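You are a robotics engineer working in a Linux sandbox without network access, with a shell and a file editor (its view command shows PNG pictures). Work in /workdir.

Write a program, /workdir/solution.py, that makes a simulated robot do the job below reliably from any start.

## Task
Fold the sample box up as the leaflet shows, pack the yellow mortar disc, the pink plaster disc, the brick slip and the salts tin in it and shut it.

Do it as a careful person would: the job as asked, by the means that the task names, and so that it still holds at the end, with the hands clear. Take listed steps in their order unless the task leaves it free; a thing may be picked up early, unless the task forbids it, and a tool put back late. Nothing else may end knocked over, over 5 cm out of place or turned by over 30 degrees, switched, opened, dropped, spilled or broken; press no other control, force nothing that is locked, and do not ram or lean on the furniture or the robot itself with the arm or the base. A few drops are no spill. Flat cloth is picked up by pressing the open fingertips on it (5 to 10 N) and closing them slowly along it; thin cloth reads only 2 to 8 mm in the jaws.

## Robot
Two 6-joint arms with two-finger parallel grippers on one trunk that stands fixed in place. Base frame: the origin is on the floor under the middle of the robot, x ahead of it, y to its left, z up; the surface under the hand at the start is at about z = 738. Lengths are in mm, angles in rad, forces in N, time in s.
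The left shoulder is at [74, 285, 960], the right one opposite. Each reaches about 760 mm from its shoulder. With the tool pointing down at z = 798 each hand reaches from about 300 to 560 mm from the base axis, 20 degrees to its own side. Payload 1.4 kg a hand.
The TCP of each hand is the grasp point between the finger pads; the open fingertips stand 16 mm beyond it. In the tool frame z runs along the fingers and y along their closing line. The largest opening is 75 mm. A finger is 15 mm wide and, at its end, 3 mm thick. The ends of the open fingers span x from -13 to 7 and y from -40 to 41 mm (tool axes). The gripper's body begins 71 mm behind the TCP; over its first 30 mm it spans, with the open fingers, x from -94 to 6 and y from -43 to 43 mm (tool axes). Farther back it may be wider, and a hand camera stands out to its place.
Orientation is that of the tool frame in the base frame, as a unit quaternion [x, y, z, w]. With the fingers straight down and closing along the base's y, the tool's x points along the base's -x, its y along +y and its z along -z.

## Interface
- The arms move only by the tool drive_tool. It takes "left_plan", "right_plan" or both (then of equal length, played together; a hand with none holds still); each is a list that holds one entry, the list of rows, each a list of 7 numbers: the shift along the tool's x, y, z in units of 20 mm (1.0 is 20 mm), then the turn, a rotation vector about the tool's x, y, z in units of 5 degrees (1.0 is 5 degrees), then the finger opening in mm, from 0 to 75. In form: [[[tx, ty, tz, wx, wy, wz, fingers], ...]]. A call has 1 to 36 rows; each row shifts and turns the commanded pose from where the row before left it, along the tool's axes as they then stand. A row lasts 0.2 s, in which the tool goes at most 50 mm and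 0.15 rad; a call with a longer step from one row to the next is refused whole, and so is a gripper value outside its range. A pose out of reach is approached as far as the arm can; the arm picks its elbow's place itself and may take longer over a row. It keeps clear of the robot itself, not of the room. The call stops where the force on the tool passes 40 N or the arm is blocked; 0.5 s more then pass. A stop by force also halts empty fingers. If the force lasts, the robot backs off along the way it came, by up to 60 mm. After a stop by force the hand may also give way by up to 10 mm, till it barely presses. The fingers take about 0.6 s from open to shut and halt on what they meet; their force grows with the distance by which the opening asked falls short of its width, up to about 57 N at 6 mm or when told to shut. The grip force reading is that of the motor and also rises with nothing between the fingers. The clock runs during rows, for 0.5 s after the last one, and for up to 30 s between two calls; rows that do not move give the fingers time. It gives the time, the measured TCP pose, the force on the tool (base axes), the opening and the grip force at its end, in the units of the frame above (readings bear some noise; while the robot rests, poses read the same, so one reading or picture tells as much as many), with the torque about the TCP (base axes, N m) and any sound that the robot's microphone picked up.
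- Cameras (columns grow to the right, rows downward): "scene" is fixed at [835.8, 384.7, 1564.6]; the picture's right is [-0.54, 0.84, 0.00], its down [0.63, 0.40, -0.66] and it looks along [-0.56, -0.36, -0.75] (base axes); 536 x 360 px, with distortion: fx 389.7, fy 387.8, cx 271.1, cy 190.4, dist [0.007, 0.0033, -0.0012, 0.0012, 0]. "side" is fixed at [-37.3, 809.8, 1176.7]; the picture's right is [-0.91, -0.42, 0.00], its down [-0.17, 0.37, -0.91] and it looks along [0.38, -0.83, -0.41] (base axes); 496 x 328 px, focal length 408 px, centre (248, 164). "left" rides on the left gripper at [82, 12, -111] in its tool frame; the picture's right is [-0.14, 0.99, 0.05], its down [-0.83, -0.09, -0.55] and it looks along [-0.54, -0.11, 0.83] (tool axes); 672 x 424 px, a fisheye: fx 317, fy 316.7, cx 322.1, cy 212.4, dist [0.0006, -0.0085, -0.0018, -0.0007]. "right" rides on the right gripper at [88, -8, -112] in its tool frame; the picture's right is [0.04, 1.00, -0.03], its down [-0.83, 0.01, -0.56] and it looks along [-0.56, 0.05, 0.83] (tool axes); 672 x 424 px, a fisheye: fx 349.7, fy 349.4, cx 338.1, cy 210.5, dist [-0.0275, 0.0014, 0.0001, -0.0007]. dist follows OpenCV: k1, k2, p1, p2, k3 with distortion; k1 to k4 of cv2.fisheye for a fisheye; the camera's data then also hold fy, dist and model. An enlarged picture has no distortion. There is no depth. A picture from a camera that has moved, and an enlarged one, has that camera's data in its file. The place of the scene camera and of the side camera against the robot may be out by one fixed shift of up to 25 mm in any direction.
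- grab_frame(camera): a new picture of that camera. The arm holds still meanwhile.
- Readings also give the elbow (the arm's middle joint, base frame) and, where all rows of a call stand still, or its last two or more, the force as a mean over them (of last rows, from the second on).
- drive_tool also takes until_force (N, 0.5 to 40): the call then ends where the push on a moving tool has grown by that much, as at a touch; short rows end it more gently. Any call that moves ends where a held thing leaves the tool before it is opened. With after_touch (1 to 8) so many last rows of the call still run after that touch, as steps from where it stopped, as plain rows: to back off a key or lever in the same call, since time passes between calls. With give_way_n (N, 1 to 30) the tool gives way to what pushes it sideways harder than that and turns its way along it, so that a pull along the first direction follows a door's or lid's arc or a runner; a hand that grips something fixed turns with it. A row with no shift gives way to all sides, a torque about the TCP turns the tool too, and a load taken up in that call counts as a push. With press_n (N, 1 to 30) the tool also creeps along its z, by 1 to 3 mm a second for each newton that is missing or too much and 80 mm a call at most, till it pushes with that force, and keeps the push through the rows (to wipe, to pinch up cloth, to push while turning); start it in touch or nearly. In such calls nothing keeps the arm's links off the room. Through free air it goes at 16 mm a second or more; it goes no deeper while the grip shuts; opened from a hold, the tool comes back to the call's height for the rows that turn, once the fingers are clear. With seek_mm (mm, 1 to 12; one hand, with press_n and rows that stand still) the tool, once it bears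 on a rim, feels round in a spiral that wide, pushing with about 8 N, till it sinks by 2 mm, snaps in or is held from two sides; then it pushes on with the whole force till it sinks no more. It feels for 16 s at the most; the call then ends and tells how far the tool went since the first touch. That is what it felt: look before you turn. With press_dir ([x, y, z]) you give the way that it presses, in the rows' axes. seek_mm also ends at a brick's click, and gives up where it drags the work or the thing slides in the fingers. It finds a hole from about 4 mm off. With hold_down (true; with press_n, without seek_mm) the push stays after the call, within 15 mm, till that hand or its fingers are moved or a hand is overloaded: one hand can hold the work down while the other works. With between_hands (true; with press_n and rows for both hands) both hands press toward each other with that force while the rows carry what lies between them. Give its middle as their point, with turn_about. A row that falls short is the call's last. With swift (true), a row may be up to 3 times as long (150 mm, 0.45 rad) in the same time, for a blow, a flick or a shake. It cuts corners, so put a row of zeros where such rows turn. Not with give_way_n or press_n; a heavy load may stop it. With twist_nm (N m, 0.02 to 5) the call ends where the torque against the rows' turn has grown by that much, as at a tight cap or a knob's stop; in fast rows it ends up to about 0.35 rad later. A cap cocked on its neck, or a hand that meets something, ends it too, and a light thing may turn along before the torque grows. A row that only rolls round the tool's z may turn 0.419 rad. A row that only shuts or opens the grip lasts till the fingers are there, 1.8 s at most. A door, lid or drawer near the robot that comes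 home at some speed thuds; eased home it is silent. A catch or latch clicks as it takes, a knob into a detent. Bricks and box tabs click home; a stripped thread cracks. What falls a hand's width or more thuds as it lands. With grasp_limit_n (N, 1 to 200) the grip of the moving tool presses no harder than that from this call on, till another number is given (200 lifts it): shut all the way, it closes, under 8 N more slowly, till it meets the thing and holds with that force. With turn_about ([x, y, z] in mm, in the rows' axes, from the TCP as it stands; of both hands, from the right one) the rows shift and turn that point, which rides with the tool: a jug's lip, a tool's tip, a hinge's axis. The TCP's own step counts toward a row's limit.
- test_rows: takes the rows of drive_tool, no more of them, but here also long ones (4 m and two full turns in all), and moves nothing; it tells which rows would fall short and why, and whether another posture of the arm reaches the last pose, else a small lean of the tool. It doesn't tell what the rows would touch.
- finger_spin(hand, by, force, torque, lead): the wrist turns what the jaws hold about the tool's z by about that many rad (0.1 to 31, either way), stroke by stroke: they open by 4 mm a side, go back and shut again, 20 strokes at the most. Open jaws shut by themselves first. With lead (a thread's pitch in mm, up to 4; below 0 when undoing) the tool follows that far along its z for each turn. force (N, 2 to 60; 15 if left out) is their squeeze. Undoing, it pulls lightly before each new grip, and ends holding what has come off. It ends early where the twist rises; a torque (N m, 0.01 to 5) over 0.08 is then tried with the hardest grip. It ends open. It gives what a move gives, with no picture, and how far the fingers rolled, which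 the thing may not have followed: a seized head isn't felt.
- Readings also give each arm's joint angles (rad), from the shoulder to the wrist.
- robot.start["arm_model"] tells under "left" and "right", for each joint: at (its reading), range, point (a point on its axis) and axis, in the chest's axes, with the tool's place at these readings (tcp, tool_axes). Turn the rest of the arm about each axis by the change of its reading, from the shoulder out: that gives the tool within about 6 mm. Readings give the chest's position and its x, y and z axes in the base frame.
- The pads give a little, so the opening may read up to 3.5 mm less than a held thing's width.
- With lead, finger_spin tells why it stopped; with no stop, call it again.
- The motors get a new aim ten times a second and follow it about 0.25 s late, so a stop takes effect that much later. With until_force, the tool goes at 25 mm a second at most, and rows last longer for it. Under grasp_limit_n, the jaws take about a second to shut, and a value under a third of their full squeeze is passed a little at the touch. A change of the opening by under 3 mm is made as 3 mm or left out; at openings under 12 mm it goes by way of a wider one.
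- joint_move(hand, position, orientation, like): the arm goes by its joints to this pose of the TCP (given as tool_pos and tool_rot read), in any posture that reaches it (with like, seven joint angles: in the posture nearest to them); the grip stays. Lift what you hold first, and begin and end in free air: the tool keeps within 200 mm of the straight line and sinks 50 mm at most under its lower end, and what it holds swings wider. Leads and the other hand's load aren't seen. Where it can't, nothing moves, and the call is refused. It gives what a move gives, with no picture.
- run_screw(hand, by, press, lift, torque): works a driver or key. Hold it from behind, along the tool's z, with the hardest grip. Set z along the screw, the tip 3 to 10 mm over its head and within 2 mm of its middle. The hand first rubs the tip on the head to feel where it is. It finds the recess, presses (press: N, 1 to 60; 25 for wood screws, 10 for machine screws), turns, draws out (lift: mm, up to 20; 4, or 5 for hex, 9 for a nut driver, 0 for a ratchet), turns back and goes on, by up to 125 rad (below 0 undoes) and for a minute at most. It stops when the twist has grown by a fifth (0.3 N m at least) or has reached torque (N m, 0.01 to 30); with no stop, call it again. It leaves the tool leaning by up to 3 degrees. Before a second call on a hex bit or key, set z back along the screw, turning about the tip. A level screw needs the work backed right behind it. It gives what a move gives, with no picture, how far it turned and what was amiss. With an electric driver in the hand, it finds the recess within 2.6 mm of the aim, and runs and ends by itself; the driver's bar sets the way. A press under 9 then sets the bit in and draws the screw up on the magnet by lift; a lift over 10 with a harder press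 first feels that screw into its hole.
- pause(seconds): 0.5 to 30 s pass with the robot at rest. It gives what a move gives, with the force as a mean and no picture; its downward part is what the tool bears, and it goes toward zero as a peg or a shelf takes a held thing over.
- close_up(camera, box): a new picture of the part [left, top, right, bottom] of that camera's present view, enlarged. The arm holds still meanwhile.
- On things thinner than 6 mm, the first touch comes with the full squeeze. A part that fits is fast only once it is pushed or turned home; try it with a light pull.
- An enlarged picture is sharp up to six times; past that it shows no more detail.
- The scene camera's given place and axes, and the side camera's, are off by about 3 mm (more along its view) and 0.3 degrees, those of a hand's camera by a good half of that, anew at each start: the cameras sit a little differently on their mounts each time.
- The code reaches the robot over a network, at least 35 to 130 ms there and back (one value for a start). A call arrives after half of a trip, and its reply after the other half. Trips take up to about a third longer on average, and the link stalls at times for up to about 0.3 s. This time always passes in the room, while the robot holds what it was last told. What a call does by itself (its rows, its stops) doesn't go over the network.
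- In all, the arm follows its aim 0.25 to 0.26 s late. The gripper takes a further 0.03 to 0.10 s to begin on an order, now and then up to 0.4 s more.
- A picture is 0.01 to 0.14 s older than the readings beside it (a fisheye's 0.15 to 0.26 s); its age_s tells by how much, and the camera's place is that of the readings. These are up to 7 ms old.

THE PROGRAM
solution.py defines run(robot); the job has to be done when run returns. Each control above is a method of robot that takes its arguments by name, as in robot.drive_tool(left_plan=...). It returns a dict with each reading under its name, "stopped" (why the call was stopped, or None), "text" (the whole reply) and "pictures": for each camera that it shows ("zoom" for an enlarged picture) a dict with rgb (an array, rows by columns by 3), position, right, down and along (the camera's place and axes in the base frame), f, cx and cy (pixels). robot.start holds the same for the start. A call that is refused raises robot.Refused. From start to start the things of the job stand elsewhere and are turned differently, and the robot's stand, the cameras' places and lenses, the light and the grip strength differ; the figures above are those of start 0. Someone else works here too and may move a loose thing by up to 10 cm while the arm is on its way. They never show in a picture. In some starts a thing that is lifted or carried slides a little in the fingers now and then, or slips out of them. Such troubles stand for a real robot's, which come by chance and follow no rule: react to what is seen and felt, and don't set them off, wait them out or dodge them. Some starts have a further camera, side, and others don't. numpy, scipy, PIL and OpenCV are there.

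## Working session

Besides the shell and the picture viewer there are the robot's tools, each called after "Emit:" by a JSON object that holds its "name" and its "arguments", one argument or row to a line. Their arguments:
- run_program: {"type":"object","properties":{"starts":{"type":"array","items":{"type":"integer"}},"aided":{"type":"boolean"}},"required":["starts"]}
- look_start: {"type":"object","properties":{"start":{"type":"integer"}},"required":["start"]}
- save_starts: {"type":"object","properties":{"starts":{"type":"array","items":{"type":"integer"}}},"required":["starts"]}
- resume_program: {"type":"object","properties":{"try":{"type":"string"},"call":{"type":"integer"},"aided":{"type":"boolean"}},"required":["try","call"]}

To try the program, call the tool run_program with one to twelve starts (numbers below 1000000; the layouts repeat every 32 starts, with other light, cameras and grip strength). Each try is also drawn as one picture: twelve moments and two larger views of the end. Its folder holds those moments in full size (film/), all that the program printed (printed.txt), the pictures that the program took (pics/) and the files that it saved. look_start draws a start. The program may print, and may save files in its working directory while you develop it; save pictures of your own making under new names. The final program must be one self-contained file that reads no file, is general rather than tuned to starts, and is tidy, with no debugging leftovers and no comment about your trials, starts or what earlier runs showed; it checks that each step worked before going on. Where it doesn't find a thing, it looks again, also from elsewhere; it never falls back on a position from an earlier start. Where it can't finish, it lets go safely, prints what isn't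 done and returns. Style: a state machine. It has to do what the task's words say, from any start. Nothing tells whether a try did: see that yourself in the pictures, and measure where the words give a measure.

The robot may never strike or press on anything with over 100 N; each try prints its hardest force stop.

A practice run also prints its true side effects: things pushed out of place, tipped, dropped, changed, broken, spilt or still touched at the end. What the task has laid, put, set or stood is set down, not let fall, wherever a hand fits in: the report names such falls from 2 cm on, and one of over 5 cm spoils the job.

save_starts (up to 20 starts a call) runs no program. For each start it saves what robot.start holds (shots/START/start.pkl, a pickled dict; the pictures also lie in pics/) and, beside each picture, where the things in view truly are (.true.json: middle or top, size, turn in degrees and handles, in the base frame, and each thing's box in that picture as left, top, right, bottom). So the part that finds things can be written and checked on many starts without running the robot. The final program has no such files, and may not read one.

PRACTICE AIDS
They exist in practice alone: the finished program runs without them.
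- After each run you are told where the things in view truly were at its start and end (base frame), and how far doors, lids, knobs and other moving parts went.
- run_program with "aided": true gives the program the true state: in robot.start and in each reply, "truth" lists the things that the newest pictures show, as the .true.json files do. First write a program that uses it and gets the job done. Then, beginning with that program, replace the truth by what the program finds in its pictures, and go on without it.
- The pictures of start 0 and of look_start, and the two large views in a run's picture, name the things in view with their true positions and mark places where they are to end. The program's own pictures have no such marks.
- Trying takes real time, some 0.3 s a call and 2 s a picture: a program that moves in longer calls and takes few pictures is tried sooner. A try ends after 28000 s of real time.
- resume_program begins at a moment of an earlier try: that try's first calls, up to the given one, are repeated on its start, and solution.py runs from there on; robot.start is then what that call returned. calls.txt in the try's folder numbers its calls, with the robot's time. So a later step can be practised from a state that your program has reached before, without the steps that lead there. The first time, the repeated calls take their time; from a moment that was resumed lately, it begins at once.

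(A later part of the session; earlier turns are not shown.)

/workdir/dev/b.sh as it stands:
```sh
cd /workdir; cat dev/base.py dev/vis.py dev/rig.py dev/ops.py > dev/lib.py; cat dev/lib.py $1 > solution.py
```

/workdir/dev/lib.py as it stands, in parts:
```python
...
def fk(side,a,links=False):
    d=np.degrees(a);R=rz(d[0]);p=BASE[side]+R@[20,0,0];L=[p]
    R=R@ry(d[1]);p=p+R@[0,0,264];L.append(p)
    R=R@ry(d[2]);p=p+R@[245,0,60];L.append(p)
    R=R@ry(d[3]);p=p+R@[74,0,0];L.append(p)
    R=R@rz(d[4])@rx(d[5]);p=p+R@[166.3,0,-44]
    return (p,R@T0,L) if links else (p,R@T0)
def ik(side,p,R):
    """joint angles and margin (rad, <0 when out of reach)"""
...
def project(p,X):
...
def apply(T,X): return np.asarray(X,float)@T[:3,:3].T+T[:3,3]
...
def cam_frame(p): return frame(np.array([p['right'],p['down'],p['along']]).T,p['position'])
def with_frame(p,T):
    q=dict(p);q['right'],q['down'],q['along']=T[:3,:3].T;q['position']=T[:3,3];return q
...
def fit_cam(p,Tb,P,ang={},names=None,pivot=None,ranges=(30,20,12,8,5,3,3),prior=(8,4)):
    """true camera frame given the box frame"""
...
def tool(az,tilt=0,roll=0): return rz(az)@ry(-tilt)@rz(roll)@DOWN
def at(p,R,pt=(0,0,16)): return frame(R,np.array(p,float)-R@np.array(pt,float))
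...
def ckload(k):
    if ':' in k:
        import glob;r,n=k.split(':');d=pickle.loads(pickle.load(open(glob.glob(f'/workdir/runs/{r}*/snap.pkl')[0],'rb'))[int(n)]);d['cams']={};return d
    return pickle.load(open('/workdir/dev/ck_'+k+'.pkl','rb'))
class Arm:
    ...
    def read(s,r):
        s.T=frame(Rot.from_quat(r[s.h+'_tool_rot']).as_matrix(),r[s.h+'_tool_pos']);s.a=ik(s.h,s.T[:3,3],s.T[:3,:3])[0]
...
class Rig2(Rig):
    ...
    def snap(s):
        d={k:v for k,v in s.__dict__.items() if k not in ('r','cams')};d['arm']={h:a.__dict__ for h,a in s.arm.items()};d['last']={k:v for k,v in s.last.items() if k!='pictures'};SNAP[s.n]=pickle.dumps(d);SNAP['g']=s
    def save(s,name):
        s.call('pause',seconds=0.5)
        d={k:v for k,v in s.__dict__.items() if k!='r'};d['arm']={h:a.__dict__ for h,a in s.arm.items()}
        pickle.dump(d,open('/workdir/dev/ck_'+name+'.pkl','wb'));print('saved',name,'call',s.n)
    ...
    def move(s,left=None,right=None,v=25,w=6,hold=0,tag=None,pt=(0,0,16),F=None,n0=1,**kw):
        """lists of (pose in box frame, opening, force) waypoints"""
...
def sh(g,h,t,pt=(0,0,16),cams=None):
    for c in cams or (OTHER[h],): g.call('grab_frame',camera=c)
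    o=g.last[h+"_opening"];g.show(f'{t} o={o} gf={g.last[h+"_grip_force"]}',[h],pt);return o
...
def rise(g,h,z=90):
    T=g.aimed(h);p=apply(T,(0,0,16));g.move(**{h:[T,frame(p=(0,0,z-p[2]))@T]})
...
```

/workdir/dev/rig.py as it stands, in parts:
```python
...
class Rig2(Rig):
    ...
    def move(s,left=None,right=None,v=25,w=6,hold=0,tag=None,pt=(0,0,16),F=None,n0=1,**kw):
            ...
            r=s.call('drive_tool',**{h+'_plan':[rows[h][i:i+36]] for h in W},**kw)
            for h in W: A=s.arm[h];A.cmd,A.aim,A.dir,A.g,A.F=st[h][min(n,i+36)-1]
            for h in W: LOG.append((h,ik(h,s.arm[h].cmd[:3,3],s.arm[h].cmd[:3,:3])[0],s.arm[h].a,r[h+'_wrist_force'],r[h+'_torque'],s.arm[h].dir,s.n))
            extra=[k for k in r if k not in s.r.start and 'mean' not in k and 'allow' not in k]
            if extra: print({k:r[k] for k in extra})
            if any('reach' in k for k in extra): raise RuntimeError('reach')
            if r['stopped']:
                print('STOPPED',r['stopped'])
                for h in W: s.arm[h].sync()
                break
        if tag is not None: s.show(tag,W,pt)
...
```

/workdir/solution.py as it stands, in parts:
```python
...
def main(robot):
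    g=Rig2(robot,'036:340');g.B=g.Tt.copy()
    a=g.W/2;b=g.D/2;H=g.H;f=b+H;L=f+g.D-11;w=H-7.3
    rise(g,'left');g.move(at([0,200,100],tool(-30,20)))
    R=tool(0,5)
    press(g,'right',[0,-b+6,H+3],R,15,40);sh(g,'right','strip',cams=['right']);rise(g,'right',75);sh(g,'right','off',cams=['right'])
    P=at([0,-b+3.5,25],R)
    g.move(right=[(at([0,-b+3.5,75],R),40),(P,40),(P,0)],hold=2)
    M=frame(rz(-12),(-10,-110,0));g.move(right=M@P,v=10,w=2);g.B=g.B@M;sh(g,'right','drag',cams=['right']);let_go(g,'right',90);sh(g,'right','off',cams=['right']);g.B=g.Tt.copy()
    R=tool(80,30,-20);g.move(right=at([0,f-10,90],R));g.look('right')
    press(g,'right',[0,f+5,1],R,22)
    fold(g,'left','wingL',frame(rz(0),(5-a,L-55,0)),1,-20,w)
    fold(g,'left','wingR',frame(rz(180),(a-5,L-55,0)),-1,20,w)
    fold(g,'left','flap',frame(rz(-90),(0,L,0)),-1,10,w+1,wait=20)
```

```bash
cd /workdir && python3 - <<'EOF'
import pickle
for r in ('036','037'):
    S=pickle.load(open(f'runs/{r}_start0/snap.pkl','rb'))
    for n in sorted(S):
        d=pickle.loads(S[n])['last'];t=[l for l in d['text'].split('\n') if not l.startswith(('left_','right_','chest','clock'))]
        if t: print(r,n,t)
print(d['text'])
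EOF
ls runs/036_start0/pics runs/037_start0/pics | grep png
```

```text
036 328 ["right joints allow a turn about the tool's z of: [1.571, -2.443]"]
036 329 ["right joints allow a turn about the tool's z of: [1.571, -2.443]"]
036 330 ["right joints allow a turn about the tool's z of: [1.571, -2.443]"]
036 331 ["right joints allow a turn about the tool's z of: [1.571, -2.443]"]
036 332 ["right joints allow a turn about the tool's z of: [1.571, -2.443]"]
036 333 ["right joints allow a turn about the tool's z of: [1.571, -2.443]", 'stopped in row 3 (right hand): the held thing left the tool; the commanded pose is now the measured one']
036 334 ["right joints allow a turn about the tool's z of: [1.571, -2.443]", 'stopped in row 3 (right hand): the held thing left the tool; the commanded pose is now the measured one']
036 335 ["right joints allow a turn about the tool's z of: [1.745, -2.443]"]
036 336 ["right joints allow a turn about the tool's z of: [1.745, -2.443]"]
036 337 ["right joints allow a turn about the tool's z of: [1.745, -2.443]"]
036 338 ["right joints allow a turn about the tool's z of: [1.745, -2.443]"]
036 339 ["right joints allow a turn about the tool's z of: [1.745, -2.443]"]
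036 340 ["right joints allow a turn about the tool's z of: [1.745, -2.443]"]
037 340 ["right joints allow a turn about the tool's z of: [1.745, -2.443]"]
037 341 ["left joints allow a turn about the tool's z of: [2.269, -1.92]"]
037 342 ["left joints allow a turn about the tool's z of: [2.094, -2.094]"]
037 343 ["right joints allow a turn about the tool's z of: [1.745, -2.443]"]
037 344 ["right joints allow a turn about the tool's z of: [1.745, -2.443]"]
037 345 ["right joints allow a turn about the tool's z of: [1.571, -2.443]"]
037 346 ["right joints allow a turn about the tool's z of: [1.571, -2.443]"]
037 347 ["right joints allow a turn about the tool's z of: [1.745, -2.443]"]
037 348 ["right joints allow a turn about the tool's z of: [1.745, -2.443]"]
037 349 ["right joints allow a turn about the tool's z of: [1.745, -2.443]"]
037 350 ["right joints allow a turn about the tool's z of: [1.745, -2.443]"]
037 351 ["right joints allow a turn about the tool's z of: [1.745, -2.443]"]
037 352 ["right joints allow a turn about the tool's z of: [1.745, -2.443]"]
037 353 ["right joints allow a turn about the tool's z of: [2.443, -1.745]"]
037 356 ['right hand out of reach, approached as far as the arm can: row 8 (row 8: the arm would meet the other arm; short by 25.0 mm and 0.07 rad)', "right joints allow a turn about the tool's z of: [0.0, -1.571]"]
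clock: 741.3
left_tool_pos: [356.8, 215.1, 881.7]
left_tool_rot: [0.103, 0.947, -0.109, 0.283]
left_wrist_force: [-0.9, 4.6, 0.7]
left_torque: [-0.42, -0.17, -0.24]
left_opening: 0.0
left_grip_force: 43.4
left_joint angles: [0.187, -0.12, 0.0, 2.423, 0.246, 1.403, 0.019]
left_elbow: [47.8, 301.8, 1222.1]
right_tool_pos: [288.5, 134.8, 855.0]
right_tool_rot: [-0.665, 0.705, 0.232, 0.077]
right_wrist_force: [-0.7, -8.8, -0.9]
right_torque: [0.44, 0.25, -0.26]
right_opening: 0.0
right_grip_force: 43.8
right_joint angles: [0.986, 0.833, 0.0, 1.164, 0.871, 1.155, -0.468]
right_elbow: [178.8, -120.0, 1138.1]
right hand out of reach, approached as far as the arm can: row 8 (row 8: the arm would meet the other arm; short by 25.0 mm and 0.07 rad)
right joints allow a turn about the tool's z of: [0.0, -1.571]
chest position: [0.1, -0.1, 960.2]
chest axes: [[1.0, 0.0, 0.0], [0.0, 1.0, 0.0], [0.0, 0.0, 1.0]]
379_right.png
381_right.png
383_right.png
385_right.png
387_right.png
390_right.png
391_left.png
393_left.png
397_right.png
399_right.png
402_right.png
405_right.png
408_right.png
```

View /workdir/runs/036_start0/film.png

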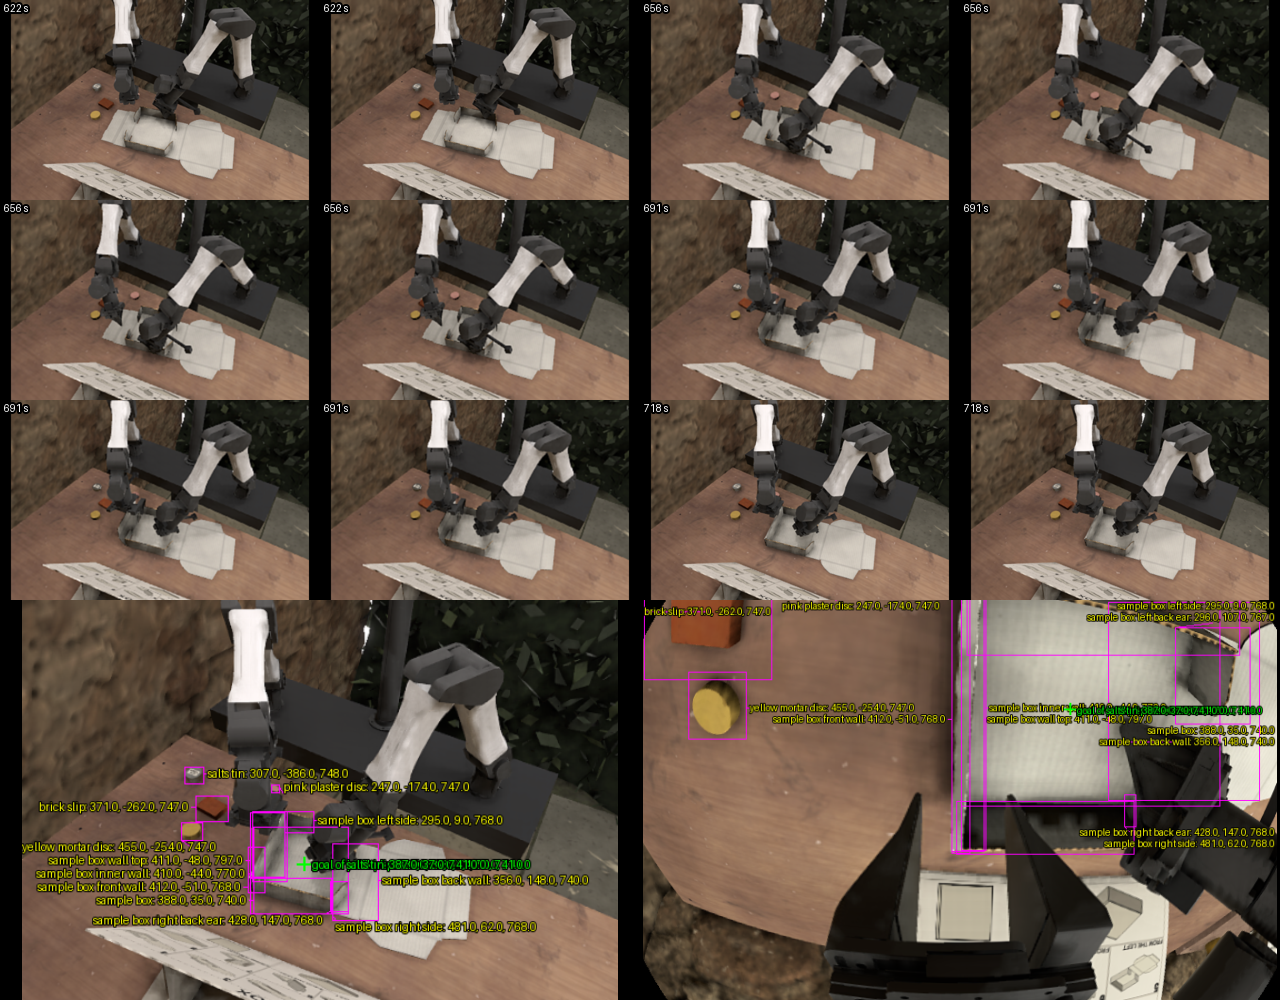

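```bash
cd /workdir && ls runs/007_start0/pics | grep png | tr '\n' ' '; cat > dev/t.py <<'EOF'
exec(open('dev/lib.py').read())
import json
from PIL import Image
def load(f):
    p=json.load(open(f+'.json'));p['rgb']=np.array(Image.open(f+'.png').convert('RGB'));return p
d=ckload('cal0');P=d['P'];B=d['Tt'];W,D,H=d['W'],d['D'],d['H']
import glob
out=[]
for f in sorted(glob.glob('runs/007_start0/pics/*right.png'))[:4]:
    p=load(f[:-4])
    x,E,q=fit_cam(p,B,P);print(f,q);p=with_frame(p,E@cam_frame(p))
    xs=np.arange(-110,110,.2);ys=np.arange(-D/2+20,-D/2-10,-.2)
    X=np.stack([*np.meshgrid(xs,ys),np.full((len(ys),len(xs)),1.5)],-1);u=project(p,apply(B,X)).astype(np.float32)
    im=cv2.remap(p['rgb'],u[...,0],u[...,1],cv2.INTER_CUBIC)
    for y in (0,5,10): im[int((20-y)*5),::6]=(255,0,0)
    out.append(im)
Image.fromarray(np.vstack(out)).save('dev/m.png')
EOF
python3 dev/t.py
```

```text
000_left.png 000_right.png 000_scene.png 000_side.png 003_left.png 005_right.png 009_left.png 011_right.png 015_left.png 017_right.png 021_left.png 023_right.png 027_left.png 029_right.png 045_right.png 046_zoom.png 048_right.png 049_zoom.png 051_right.png 052_zoom.png 054_right.png 055_zoom.png 058_right.png 059_zoom.png 061_right.png 062_zoom.png 064_right.png 065_zoom.png 068_right.png 069_zoom.png runs/007_start0/pics/000_right.png (197, 200, 0.31)
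runs/007_start0/pics/005_right.png (232, 236, 0.18)
runs/007_start0/pics/011_right.png (263, 267, 0.29)
runs/007_start0/pics/017_right.png (162, 166, 0.16)
```

View /workdir/dev/m.png

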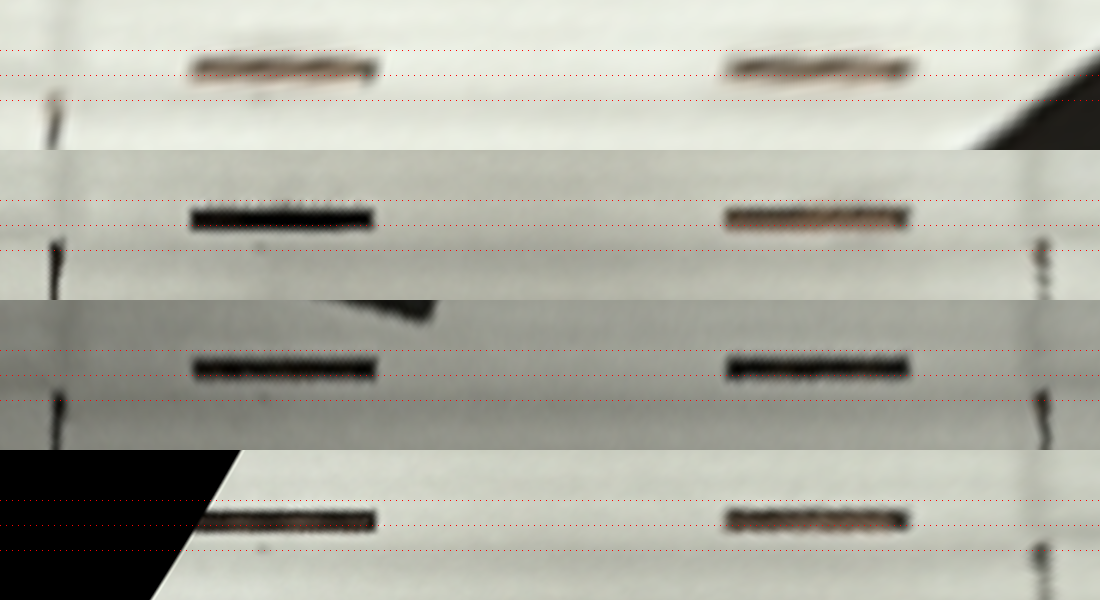

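```bash
cd /workdir && cp dev/e.py dev/e_wings.py && cat > dev/e.py <<'EOF'
def main(robot):
    g=Rig2(robot,'036:336')
    a=g.W/2;b=g.D/2;H=g.H
    R=tool(0,10);P=lambda z:at([0,-b+4.5,z],R)
    for N in (12,18):
        g.move(right=[(P(10),22)],hold=2);g.move(right=(P(19),22),hold=1);sh(g,'right','open',cams=['right'])
        g.move(right=(P(19),0),hold=5,grasp_limit_n=N);sh(g,'right','shut',cams=['right'])
        for F in (15,25,33):
            g.move(right=(P(17),0,(0,0,-F)),hold=2);sh(g,'right',F,cams=['right'])
        g.move(right=(P(12),0))
        g.move(right=[(P(12),22)],hold=2);sh(g,'right','open',cams=['right'])
        if g.ang['top']>80: break
    g.move(right=[(P(12),60)],hold=2,grasp_limit_n=200);rise(g,'right',110);sh(g,'right','off',cams=['right'])
EOF
sh dev/b.sh dev/e.py; python3 dev/dry.py 036:336
```

```text
dry ok
```

Emit:
{"name": "resume_program", "arguments": {
  "try": "036_start0",
  "call": 336,
  "aided": true
}}

```text
start 0: the program ran to its end; ended at 747 s after 31 calls; force stops 0; side effects: the hand isn't clear of post box; picture: runs/038_start0/film.png
truly, at the start (base frame, mm): sample box middle [411.0, 42.0, 740.0], turned 15.0 degrees; yellow mortar disc middle [455.0, -254.0, 747.0], turned 60.0 degrees; sample box inside top [411.0, 44.0, 741.0], turned 15.0 degrees; pink plaster disc middle [247.0, -174.0, 747.0], turned -177.0 degrees; brick slip middle [371.0, -262.0, 747.0], turned 89.0 degrees; salts tin middle [307.0, -386.0, 748.0], turned 97.0 degrees; sample box left side middle [290.0, 10.0, 740.0], turned to 0.0 degrees (shut 90.0, open 0.0); sample box left back ear middle [261.0, 122.0, 740.0], turned to 0.0 degrees (shut 90.0, open 0.0); sample box left front ear middle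 [319.0, -101.0, 740.0], turned to -0.0 degrees (shut 90.0, open 0.0); sample box back wall middle [381.0, 156.0, 740.0], turned to -0.0 degrees (shut 90.0, open 0.0); sample box front wall middle [441.0, -71.0, 740.0], turned to -0.0 degrees (shut 90.0, open 0.0); sample box left lid wing middle [241.0, 239.0, 740.0], turned to 0.0 degrees (shut 90.0, open 0.0); sample box wall top middle [449.0, -102.0, 740.0], turned to -0.0 degrees (shut 90.0, open 0.0); sample box inner wall middle [457.0, -132.0, 740.0], turned to -0.0 degrees (shut 90.0, open 0.0); sample box lid middle [353.0, 264.0, 740.0], turned to 0.0 degrees (shut 90.0, open 0.0); sample box right side middle [533.0, 74.0, 740.0], turned to 0.0 degrees (shut 90.0, open 0.0)
truly, at the end (base frame, mm): sample box middle [388.0, 34.0, 740.0], turned 16.0 degrees; yellow mortar disc middle [455.0, -254.0, 747.0], turned 60.0 degrees; sample box inside top [388.0, 36.0, 741.0], turned 16.0 degrees; pink plaster disc middle [247.0, -174.0, 747.0], turned -177.0 degrees; brick slip middle [371.0, -262.0, 747.0], turned 89.0 degrees; salts tin middle [307.0, -386.0, 748.0], turned 97.0 degrees; sample box wall top middle [412.0, -49.0, 796.0], turned to 79.9 degrees (shut 90.0, open 0.0); sample box back wall middle [356.0, 147.0, 740.0], turned to -0.0 degrees (shut 90.0, open 0.0); sample box left back ear middle [296.0, 106.0, 767.0], turned to 72.7 degrees (shut 90.0, open 0.0); sample box right back ear middle [429.0, 146.0, 768.0], turned to 69.5 degrees (shut 90.0, open 0.0); sample box inner wall middle [411.0, -45.0, 769.0], turned to 99.2 degrees (shut 90.0, open 0.0); sample box front wall middle [413.0, -52.0, 768.0], turned to 89.6 degrees (shut 90.0, open 0.0); sample box left side middle [295.0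, 8.0, 768.0], turned to 91.3 degrees (shut 90.0, open 0.0); sample box left front ear middle [347.0, -67.0, 767.0], turned to 89.6 degrees (shut 90.0, open 0.0); sample box right side middle [482.0, 61.0, 768.0], turned to 90.1 degrees (shut 90.0, open 0.0); sample box right front ear middle [477.0, -30.0, 768.0], turned to 89.6 degrees (shut 90.0, open 0.0)
truly, parts that move: sample box left side turns from 90 (shut) to 0 (open) degrees: 0 at the start, 0 to 91.3 on the way, 91.3 at the end; sample box left back ear turns from 90 (shut) to 0 (open) degrees: 0 at the start, 0 to 73.1 on the way, 72.7 at the end; sample box left front ear turns from 90 (shut) to 0 (open) degrees: -0 at the start, -0 to 92.1 on the way, 89.6 at the end; sample box back wall turns from 90 (shut) to 0 (open) degrees: -0 at the start, -0.1 to 0.1 on the way, -0 at the end; sample box front wall turns from 90 (shut) to 0 (open) degrees: -0 at the start, -0 to 90.4 on the way, 89.6 at the end; sample box left lid wing turns from 90 (shut) to 0 (open) degrees: 0 at the start, 0 to 0 on the way, 0 at the end; sample box wall top turns from 90 (shut) to 0 (open) degrees: -0 at the start, -0 to 98.1 on the way, 79.9 at the end; sample box inner wall turns from 90 (shut) to 0 (open) degrees: -0 at the start, -0 to 110.3 on the way, 99.2 at the end
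339 open o=22.4 gf=0.0: r[-2.6 -84.1 14.7] e[-2.6 0.4 -4.3] F[-0.1 -0.7 4.4] box[1 3 0] -0/0 inner=109
341 shut o=8.7 gf=21.1: r[-2.2 -83.7 16.3] e[-2.2 0.8 -2.7] F[-0.1 -0.7 3.8] box[1 3 0] -0/0 inner=110
343 15 o=8.7 gf=21.0: r[-3.1 -85.6 13.8] e[-3.1 -1.1 -3.2] F[0.4 -0.1 -15.6] box[1 3 0] -0/0 
345 25 o=9.1 gf=21.8: r[-3.9 -85.7 11.6] e[-3.9 -1.2 -5.4] F[0.2 -0.3 -25.1] box[1 3 0] -0/0 top=79 inner=102
{'heard': 'click, click'}
347 33 o=9.1 gf=21.7: r[-8.5 -87.3 4.8] e[-8.5 -2.8 -12.2] F[-0.5 -0.7 -30.1] box[1 3 0] -0/0 top=80 inner=100
350 open o=22.0 gf=0.1: r[-1.9 -84.7 13.4] e[-1.9 -0.2 1.4] F[0.7 0.1 -3.6] box[1 3 0] -0/0 
353 open o=22.0 gf=0.1: r[-2.8 -85.8 12.4] e[-2.8 -1.3 -6.6] F[-0.2 -0.4 5.1] box[1 3 0] -0/0 
355 shut o=8.7 gf=23.6: r[-2.1 -85.6 15.7] e[-2.1 -1.1 -3.3] F[-0.1 -0.3 3.9] box[1 2 0] -0/0 inner=100
357 15 o=8.7 gf=23.6: r[-3.5 -85.9 13.1] e[-3.5 -1.4 -3.9] F[0.3 -0.1 -15.1] box[1 2 0] -0/0 
359 25 o=8.7 gf=23.5: r[-4.2 -86.4 11.6] e[-4.2 -1.9 -5.4] F[0.1 -0.3 -24.5] box[1 2 0] -0/0 
361 33 o=8.7 gf=24.0: r[-8.8 -88.3 5.6] e[-8.8 -3.8 -11.4] F[-0.5 -0.6 -30.4] box[1 2 0] -0/0 
364 open o=22.0 gf=0.0: r[-0.6 -84.3 13.5] e[-0.6 0.2 1.5] F[0.4 0. -3. ] box[1 2 0] -0/0 
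367 off o=60.0 gf=0.0: r[-0.5 -84.2 107.1] e[-0.5 0.3 -2.9] F[0.1 -0.1 2.5] box[1 2 0] -0/0
```

```bash
cd /workdir && grep -v "'strip'" dev/e_wings.py | sed 's/036:340/038:367/; s/at(\[0,200,100\]/at([0,220,100]/' > dev/e.py; sh dev/b.sh dev/e.py; python3 dev/dry.py 038:367
```

```text
dry ok
```

Emit:
{"name": "resume_program", "arguments": {
  "try": "038_start0",
  "call": 367,
  "aided": true
}}

```text
start 0: the program ran to its end; ended at 881 s after 69 calls; force stops 0; side effects: post box lid is still touched; picture: runs/039_start0/film.png
truly, at the start (base frame, mm): sample box middle [411.0, 42.0, 740.0], turned 15.0 degrees; yellow mortar disc middle [455.0, -254.0, 747.0], turned 60.0 degrees; sample box inside top [411.0, 44.0, 741.0], turned 15.0 degrees; pink plaster disc middle [247.0, -174.0, 747.0], turned -177.0 degrees; brick slip middle [371.0, -262.0, 747.0], turned 89.0 degrees; salts tin middle [307.0, -386.0, 748.0], turned 97.0 degrees; sample box left side middle [290.0, 10.0, 740.0], turned to 0.0 degrees (shut 90.0, open 0.0); sample box left back ear middle [261.0, 122.0, 740.0], turned to 0.0 degrees (shut 90.0, open 0.0); sample box left front ear middle [319.0, -101.0, 740.0], turned to -0.0 degrees (shut 90.0, open 0.0); sample box back wall middle [381.0, 156.0, 740.0], turned to -0.0 degrees (shut 90.0, open 0.0); sample box front wall middle [441.0, -71.0, 740.0], turned to -0.0 degrees (shut 90.0, open 0.0); sample box left lid wing middle [241.0, 239.0, 740.0], turned to 0.0 degrees (shut 90.0, open 0.0); sample box wall top middle [449.0, -102.0, 740.0], turned to -0.0 degrees (shut 90.0, open 0.0); sample box inner wall middle [457.0, -132.0, 740.0], turned to -0.0 degrees (shut 90.0, open 0.0); sample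 box lid middle [353.0, 264.0, 740.0], turned to 0.0 degrees (shut 90.0, open 0.0); sample box right side middle [533.0, 74.0, 740.0], turned to 0.0 degrees (shut 90.0, open 0.0)
truly, at the end (base frame, mm): sample box middle [408.0, -67.0, 740.0], turned 4.0 degrees; yellow mortar disc middle [455.0, -254.0, 747.0], turned 60.0 degrees; sample box inside top [408.0, -66.0, 741.0], turned 4.0 degrees; pink plaster disc middle [247.0, -174.0, 747.0], turned -177.0 degrees; brick slip middle [371.0, -262.0, 747.0], turned 89.0 degrees; salts tin middle [307.0, -386.0, 748.0], turned 97.0 degrees; sample box back wall middle [399.0, 50.0, 740.0], turned to -0.0 degrees (shut 90.0, open 0.0); sample box left back ear middle [333.0, 22.0, 767.0], turned to 72.7 degrees (shut 90.0, open 0.0); sample box lid middle [391.0, 162.0, 740.0], turned to 0.0 degrees (shut 90.0, open 0.0); sample box right back ear middle [470.0, 34.0, 768.0], turned to 69.4 degrees (shut 90.0, open 0.0); sample box left lid wing middle [276.0, 157.0, 740.0], turned to 0.2 degrees (shut 90.0, open 0.0); sample box lid flap middle [383.0, 269.0, 740.0], turned to -0.0 degrees (shut 90.0, open 0.0); sample box right lid wing middle [505.0, 174.0, 740.0], turned to 0.2 degrees (shut 90.0, open 0.0); sample box left side middle [312.0, -75.0, 768.0], turned to 91.3 degrees (shut 90.0, open 0.0); sample box right side middle [505.0, -60.0, 768.0], turned to 90.1 degrees (shut 90.0, open 0.0); sample box inner wall middle [415.0, -149.0, 769.0], turned to 100.0 degrees (shut 90.0, open 0.0)
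truly, parts that move: sample box left side turns from 90 (shut) to 0 (open) degrees: 0 at the start, 0 to 91.3 on the way, 91.3 at the end; sample box left back ear turns from 90 (shut) to 0 (open) degrees: 0 at the start, 0 to 72.9 on the way, 72.7 at the end; sample box left front ear turns from 90 (shut) to 0 (open) degrees: -0 at the start, -0 to 89.8 on the way, 89.6 at the end; sample box back wall turns from 90 (shut) to 0 (open) degrees: -0 at the start, -0.1 to 0.1 on the way, -0 at the end; sample box front wall turns from 90 (shut) to 0 (open) degrees: -0 at the start, -0 to 90.3 on the way, 89.6 at the end; sample box left lid wing turns from 90 (shut) to 0 (open) degrees: 0 at the start, 0 to 0.2 on the way, 0.2 at the end; sample box wall top turns from 90 (shut) to 0 (open) degrees: -0 at the start, -0 to 80.3 on the way, 79.1 at the end; sample box inner wall turns from 90 (shut) to 0 (open) degrees: -0 at the start, -0 to 110.3 on the way, 100 at the end
372 drag o=8.7 gf=57.2: r[0.1 -81.6 23.9] e[0.1 3.9 -1.1] F[0.3 -0.4 1.2] box[0 7 0] 0/0 inner=101
375 off o=29.6 gf=0.1: r[-2.1 -84.8 85.7] e[-2.1 0.7 -4.3] F[-0. -0.4 5.5] box[0 7 0] 0/0 inner=100
look right [ 0.1 -6.2 -1.9 -0.3 -0.3 -0.7] (92, 100, 0.15) 
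look left [ 1.7 -1.5  1.5 -0.2  0.  -0.8] (69, 142, 0.11) 
385 touch o=57.0 gf=0.1: l[-36.3 213.6 27.7] e[45.7 -43.2 26.2] F[-2.3 5.3 -8.9] 
387 press o=57.0 gf=0.0: l[-66.8 229.1 4.4] e[16.2 -27.7 2.9] F[-3.6 5.7 -14.3] 
389 lift o=0.0 gf=0.3: l[-44.2 218. 10.2] e[41.2 -38.8 7.2] F[1.8 3.5 -20.8] 
392 open o=74.5 gf=0.0: l[-28.4 208.4 44.4] e[54.6 -48.4 36.4] F[-0.6 3.5 -12.1] 
396 wingL o=39.5 gf=0.5: l[1.6 210.1 38.3] e[55.2 -46.7 35.5] F[0.5 2.3 -21.6] 
398 off o=39.5 gf=0.1: l[-58.7 220.8 106.8] e[38.3 -36. 31.8] F[-3. 5.4 -9.3] 
look left [-0.9 -0.4  0.9 -0.1  0.1 -0. ] (54, 116, 0.14) 
404 touch o=57.8 gf=0.1: l[132.1 209.7 60.5] e[50.1 -47.1 59. ] F[-0.1 2.4 -20.8] 
406 press o=57.8 gf=0.0: l[118.4 221.4 10.4] e[35.4 -35.4 8.9] F[0.3 3.8 -24.1] 
408 lift o=1.9 gf=0.1: l[90.6 234.4 6.9] e[5.2 -22.4 3.9] F[4.6 0.9 -31.1] 
411 open o=74.5 gf=0.0: l[135.4 208.5 82.4] e[52.4 -48.3 74.4] F[0.2 1.9 -20.1] 
{'the right forearm leant on something, up to 5 N': ''}
415 wingR o=39.5 gf=0.0: l[90.8 211. 56.4] e[37.2 -45.8 53.5] F[7.3 -1.5 -32.1] 
{'the right forearm leant on something, up to 5 N': ''}
417 off o=39.5 gf=0.1: l[133.3 226. 142.3] e[36.3 -30.8 67.3] F[1.7 0.7 -19. ] 
look left [-0.9 -0.9  2.2 -0.1  0.5 -0.1] (65, 91, 0.14) 
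423 touch o=58.5 gf=0.0: l[50.4 252.1 35.8] e[50.4 -49.7 34.3] F[-2. 6.8 -11.6] 
425 press o=58.5 gf=0.0: l[31.3 262.5 11.5] e[31.3 -40.2 10. ] F[-1.9 7.7 -16.8] 
427 lift o=5.3 gf=0.1: l[42.9 223.1 2.4] e[42.9 -82.5 -0.9] F[1.9 5.7 -25.4] 
{'the left wrist leant on something, up to 7 N': ''}
430 open o=74.9 gf=0.1: l[55.9 252.6 52.2] e[55.9 -50.2 44.2] F[-1.1 5.7 -12.3] 
434 flap o=39.5 gf=0.1: l[60.5 228.8 52.2] e[60.5 -43.6 49.3] F[5.2 -0.1 -32.7] 
436 off o=39.9 gf=0.0: l[43.4 281.6 112.4] e[43.4 -35.2 37.4] F[-1.1 4.4 -15.1]
```

View /workdir/runs/039_start0/film.png

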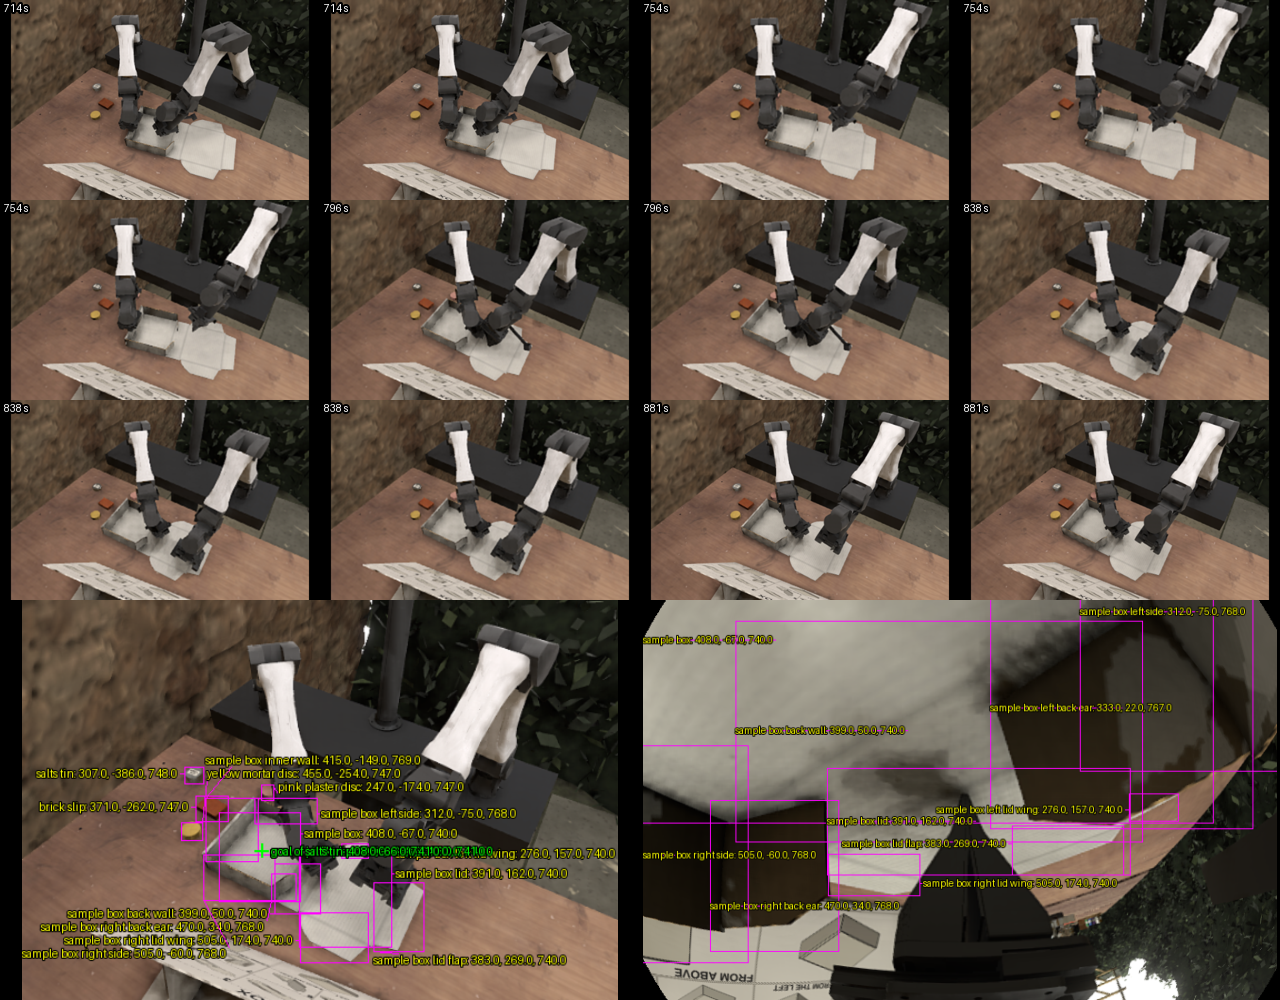

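```bash
cd /workdir && sed -i "s/for h in W: s.arm\[h\].sync()/for h in BASE: s.arm[h].sync()/" dev/rig.py && sed -i "s/g=Rig2(robot,'038:367');/g=Rig2(robot,'038:367');g.arm['left'].sync();/" dev/e.py; sh dev/b.sh dev/e.py; python3 dev/dry.py 038:367
```

```text
dry ok
```

Emit:
{"name": "resume_program", "arguments": {
  "try": "038_start0",
  "call": 367,
  "aided": true
}}

```text
start 0: the program ran to its end; ended at 776 s after 19 calls; force stops 0; side effects: post box lid is still touched; picture: runs/040_start0/film.png
truly, at the start (base frame, mm): sample box middle [411.0, 42.0, 740.0], turned 15.0 degrees; yellow mortar disc middle [455.0, -254.0, 747.0], turned 60.0 degrees; sample box inside top [411.0, 44.0, 741.0], turned 15.0 degrees; pink plaster disc middle [247.0, -174.0, 747.0], turned -177.0 degrees; brick slip middle [371.0, -262.0, 747.0], turned 89.0 degrees; salts tin middle [307.0, -386.0, 748.0], turned 97.0 degrees; sample box left side middle [290.0, 10.0, 740.0], turned to 0.0 degrees (shut 90.0, open 0.0); sample box left back ear middle [261.0, 122.0, 740.0], turned to 0.0 degrees (shut 90.0, open 0.0); sample box left front ear middle [319.0, -101.0, 740.0], turned to -0.0 degrees (shut 90.0, open 0.0); sample box back wall middle [381.0, 156.0, 740.0], turned to -0.0 degrees (shut 90.0, open 0.0); sample box front wall middle [441.0, -71.0, 740.0], turned to -0.0 degrees (shut 90.0, open 0.0); sample box left lid wing middle [241.0, 239.0, 740.0], turned to 0.0 degrees (shut 90.0, open 0.0); sample box wall top middle [449.0, -102.0, 740.0], turned to -0.0 degrees (shut 90.0, open 0.0); sample box inner wall middle [457.0, -132.0, 740.0], turned to -0.0 degrees (shut 90.0, open 0.0); sample box lid middle [353.0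, 264.0, 740.0], turned to 0.0 degrees (shut 90.0, open 0.0); sample box right side middle [533.0, 74.0, 740.0], turned to 0.0 degrees (shut 90.0, open 0.0)
truly, at the end (base frame, mm): sample box middle [408.0, -69.0, 740.0], turned 4.0 degrees; yellow mortar disc middle [455.0, -254.0, 747.0], turned 60.0 degrees; sample box inside top [408.0, -68.0, 741.0], turned 4.0 degrees; pink plaster disc middle [247.0, -174.0, 747.0], turned -177.0 degrees; brick slip middle [371.0, -262.0, 747.0], turned 89.0 degrees; salts tin middle [307.0, -386.0, 748.0], turned 97.0 degrees; sample box back wall middle [400.0, 48.0, 740.0], turned to -0.0 degrees (shut 90.0, open 0.0); sample box left lid wing middle [277.0, 155.0, 740.0], turned to 0.1 degrees (shut 90.0, open 0.0); sample box left back ear middle [333.0, 20.0, 767.0], turned to 72.7 degrees (shut 90.0, open 0.0); sample box lid middle [392.0, 160.0, 740.0], turned to 0.0 degrees (shut 90.0, open 0.0); sample box right back ear middle [471.0, 32.0, 768.0], turned to 69.4 degrees (shut 90.0, open 0.0); sample box lid flap middle [384.0, 267.0, 740.0], turned to 0.0 degrees (shut 90.0, open 0.0); sample box right lid wing middle [506.0, 172.0, 740.0], turned to 0.2 degrees (shut 90.0, open 0.0); sample box left side middle [312.0, -76.0, 768.0], turned to 91.3 degrees (shut 90.0, open 0.0); sample box right side middle [505.0, -62.0, 768.0], turned to 90.1 degrees (shut 90.0, open 0.0); sample box inner wall middle [414.0, -152.0, 769.0], turned to 99.5 degrees (shut 90.0, open 0.0)
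truly, parts that move: sample box left side turns from 90 (shut) to 0 (open) degrees: 0 at the start, 0 to 91.3 on the way, 91.3 at the end; sample box left back ear turns from 90 (shut) to 0 (open) degrees: 0 at the start, 0 to 72.7 on the way, 72.7 at the end; sample box left front ear turns from 90 (shut) to 0 (open) degrees: -0 at the start, -0 to 89.7 on the way, 89.6 at the end; sample box back wall turns from 90 (shut) to 0 (open) degrees: -0 at the start, -0 to -0 on the way, -0 at the end; sample box front wall turns from 90 (shut) to 0 (open) degrees: -0 at the start, -0 to 90.1 on the way, 89.6 at the end; sample box left lid wing turns from 90 (shut) to 0 (open) degrees: 0 at the start, 0 to 0.1 on the way, 0.1 at the end; sample box wall top turns from 90 (shut) to 0 (open) degrees: -0 at the start, -0 to 80.1 on the way, 79.7 at the end; sample box inner wall turns from 90 (shut) to 0 (open) degrees: -0 at the start, -0 to 100.4 on the way, 99.5 at the end
372 drag o=8.7 gf=56.8: r[-2.2 -82.7 21.5] e[-2.2 2.8 -3.5] F[0.4 -0.5 2.6] box[0 6 0] 0/0 inner=100
375 off o=29.6 gf=0.0: r[-1.7 -84.6 86. ] e[-1.7 0.9 -4. ] F[-0.1 -0.4 5.4] box[0 6 0] 0/0 
look right [-0.1 -5.5 -1.6 -0.3 -0.3 -0.5] (92, 99, 0.2) 
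look left [ 2.3 -1.7  1.4 -0.3  0.  -0.7] (71, 91, 0.18) 
385 touch o=57.0 gf=0.3: l[-86. 263.1 0.5] e[-4. 6.3 -1. ] F[1.2 -1.2 -6.5] 
{'left hand out of reach, approached as far as the arm can': "row 5 (row 5: the arm would meet the robot's body; short by 9.0 mm and 0.035 rad)"}
ERR reach
```

```bash
cd /workdir && cat > dev/t.py <<'EOF'
exec(open('dev/lib.py').read())
for n in (385,386):
    d=ckload(f'040:{n}');A=d['arm']['left']
    c=ik('left',A['cmd'][:3,3],A['cmd'][:3,:3])[0]
    for a in (A['a'],c):
        p,R,L=fk('left',a,True);print(np.degrees(a),p,'cam',p+R@[82,12,-111],np.array(L[1:]).ravel())
EOF
python3 dev/t.py
```

```text
[-26.3  12.7  59.9   4.6 -16.   57. ] [270.  184.8 758.4] cam [268.2 300.5 834.6] [ 130.   265.4 1217.5  247.1  207.7 1001.7  261.8  200.4  929.5]
[-26.2  13.   61.    4.1 -16.6  56.5] [261.6 187.  754.6] cam [260.7 302.9 830.4] [ 131.2  265.  1217.2  243.4  209.7  998.2  257.1  203.   925.8]
[-26.   13.3  59.5   5.7 -16.2  56.8] [266.9 186.7 756.8] cam [266.2 301.9 833.7] [ 132.5  264.6 1216.9  249.2  207.7 1000.7  262.5  201.2  928.2]
[-25.6  17.8  62.3  13.6 -17.5  55.4] [198.7 216.3 738.8] cam [215.6 323.9 824.4] [ 151.   256.4 1211.3  242.1  212.8  980.2  237.8  214.9  906.3]
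```

View /workdir/runs/040_start0/film.png

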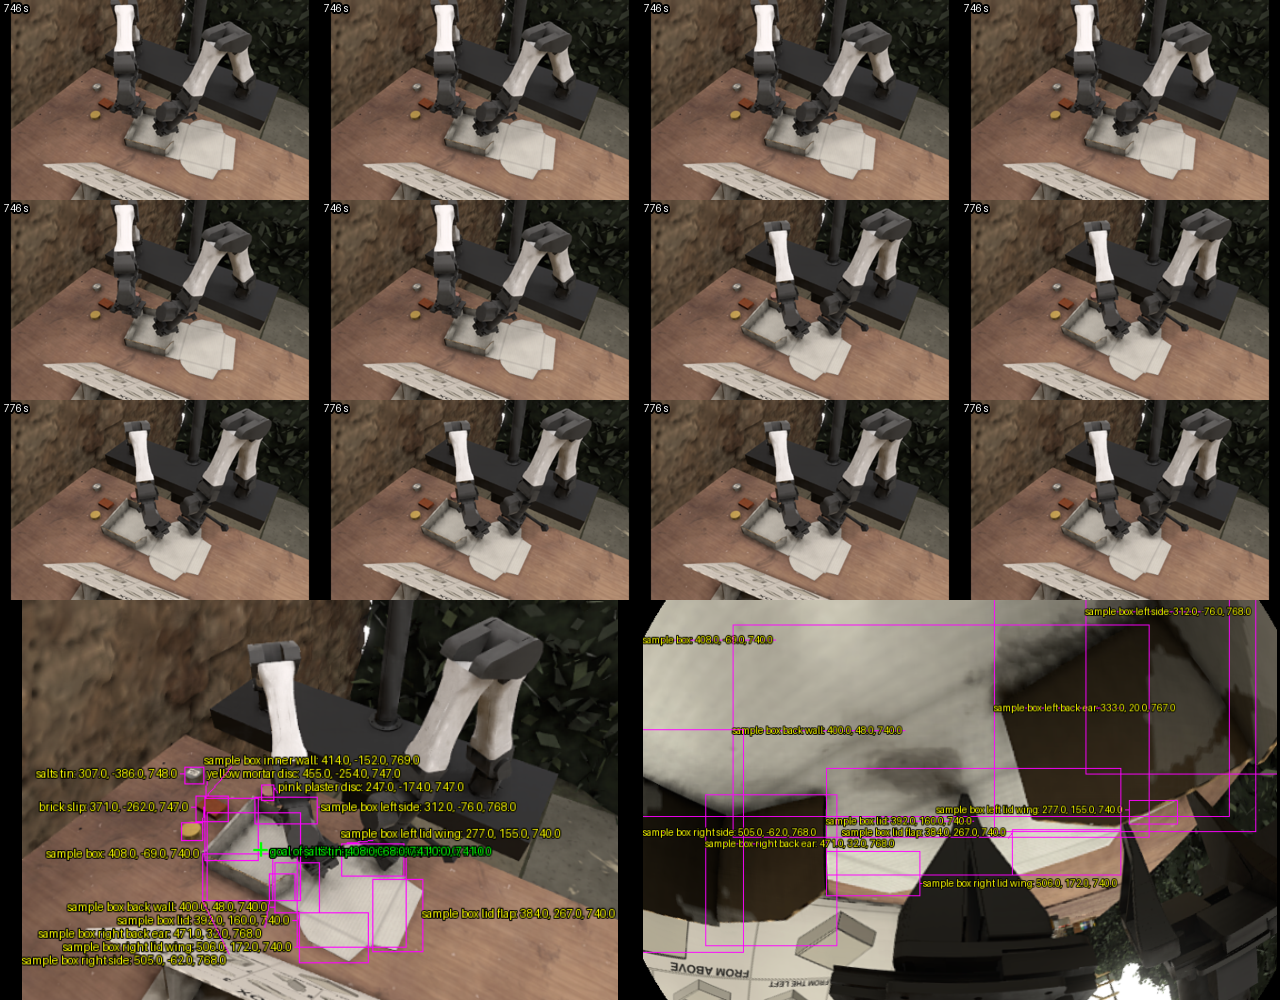

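```bash
cd /workdir && sed -i "s/(-10,-110,0)/(25,-120,0)/; s/,1,-20,w)/,1,-15,w)/; s/,-1,20,w)/,-1,15,w)/" dev/e.py; sh dev/b.sh dev/e.py; python3 dev/dry.py 038:367
```

```text
dry ok
```

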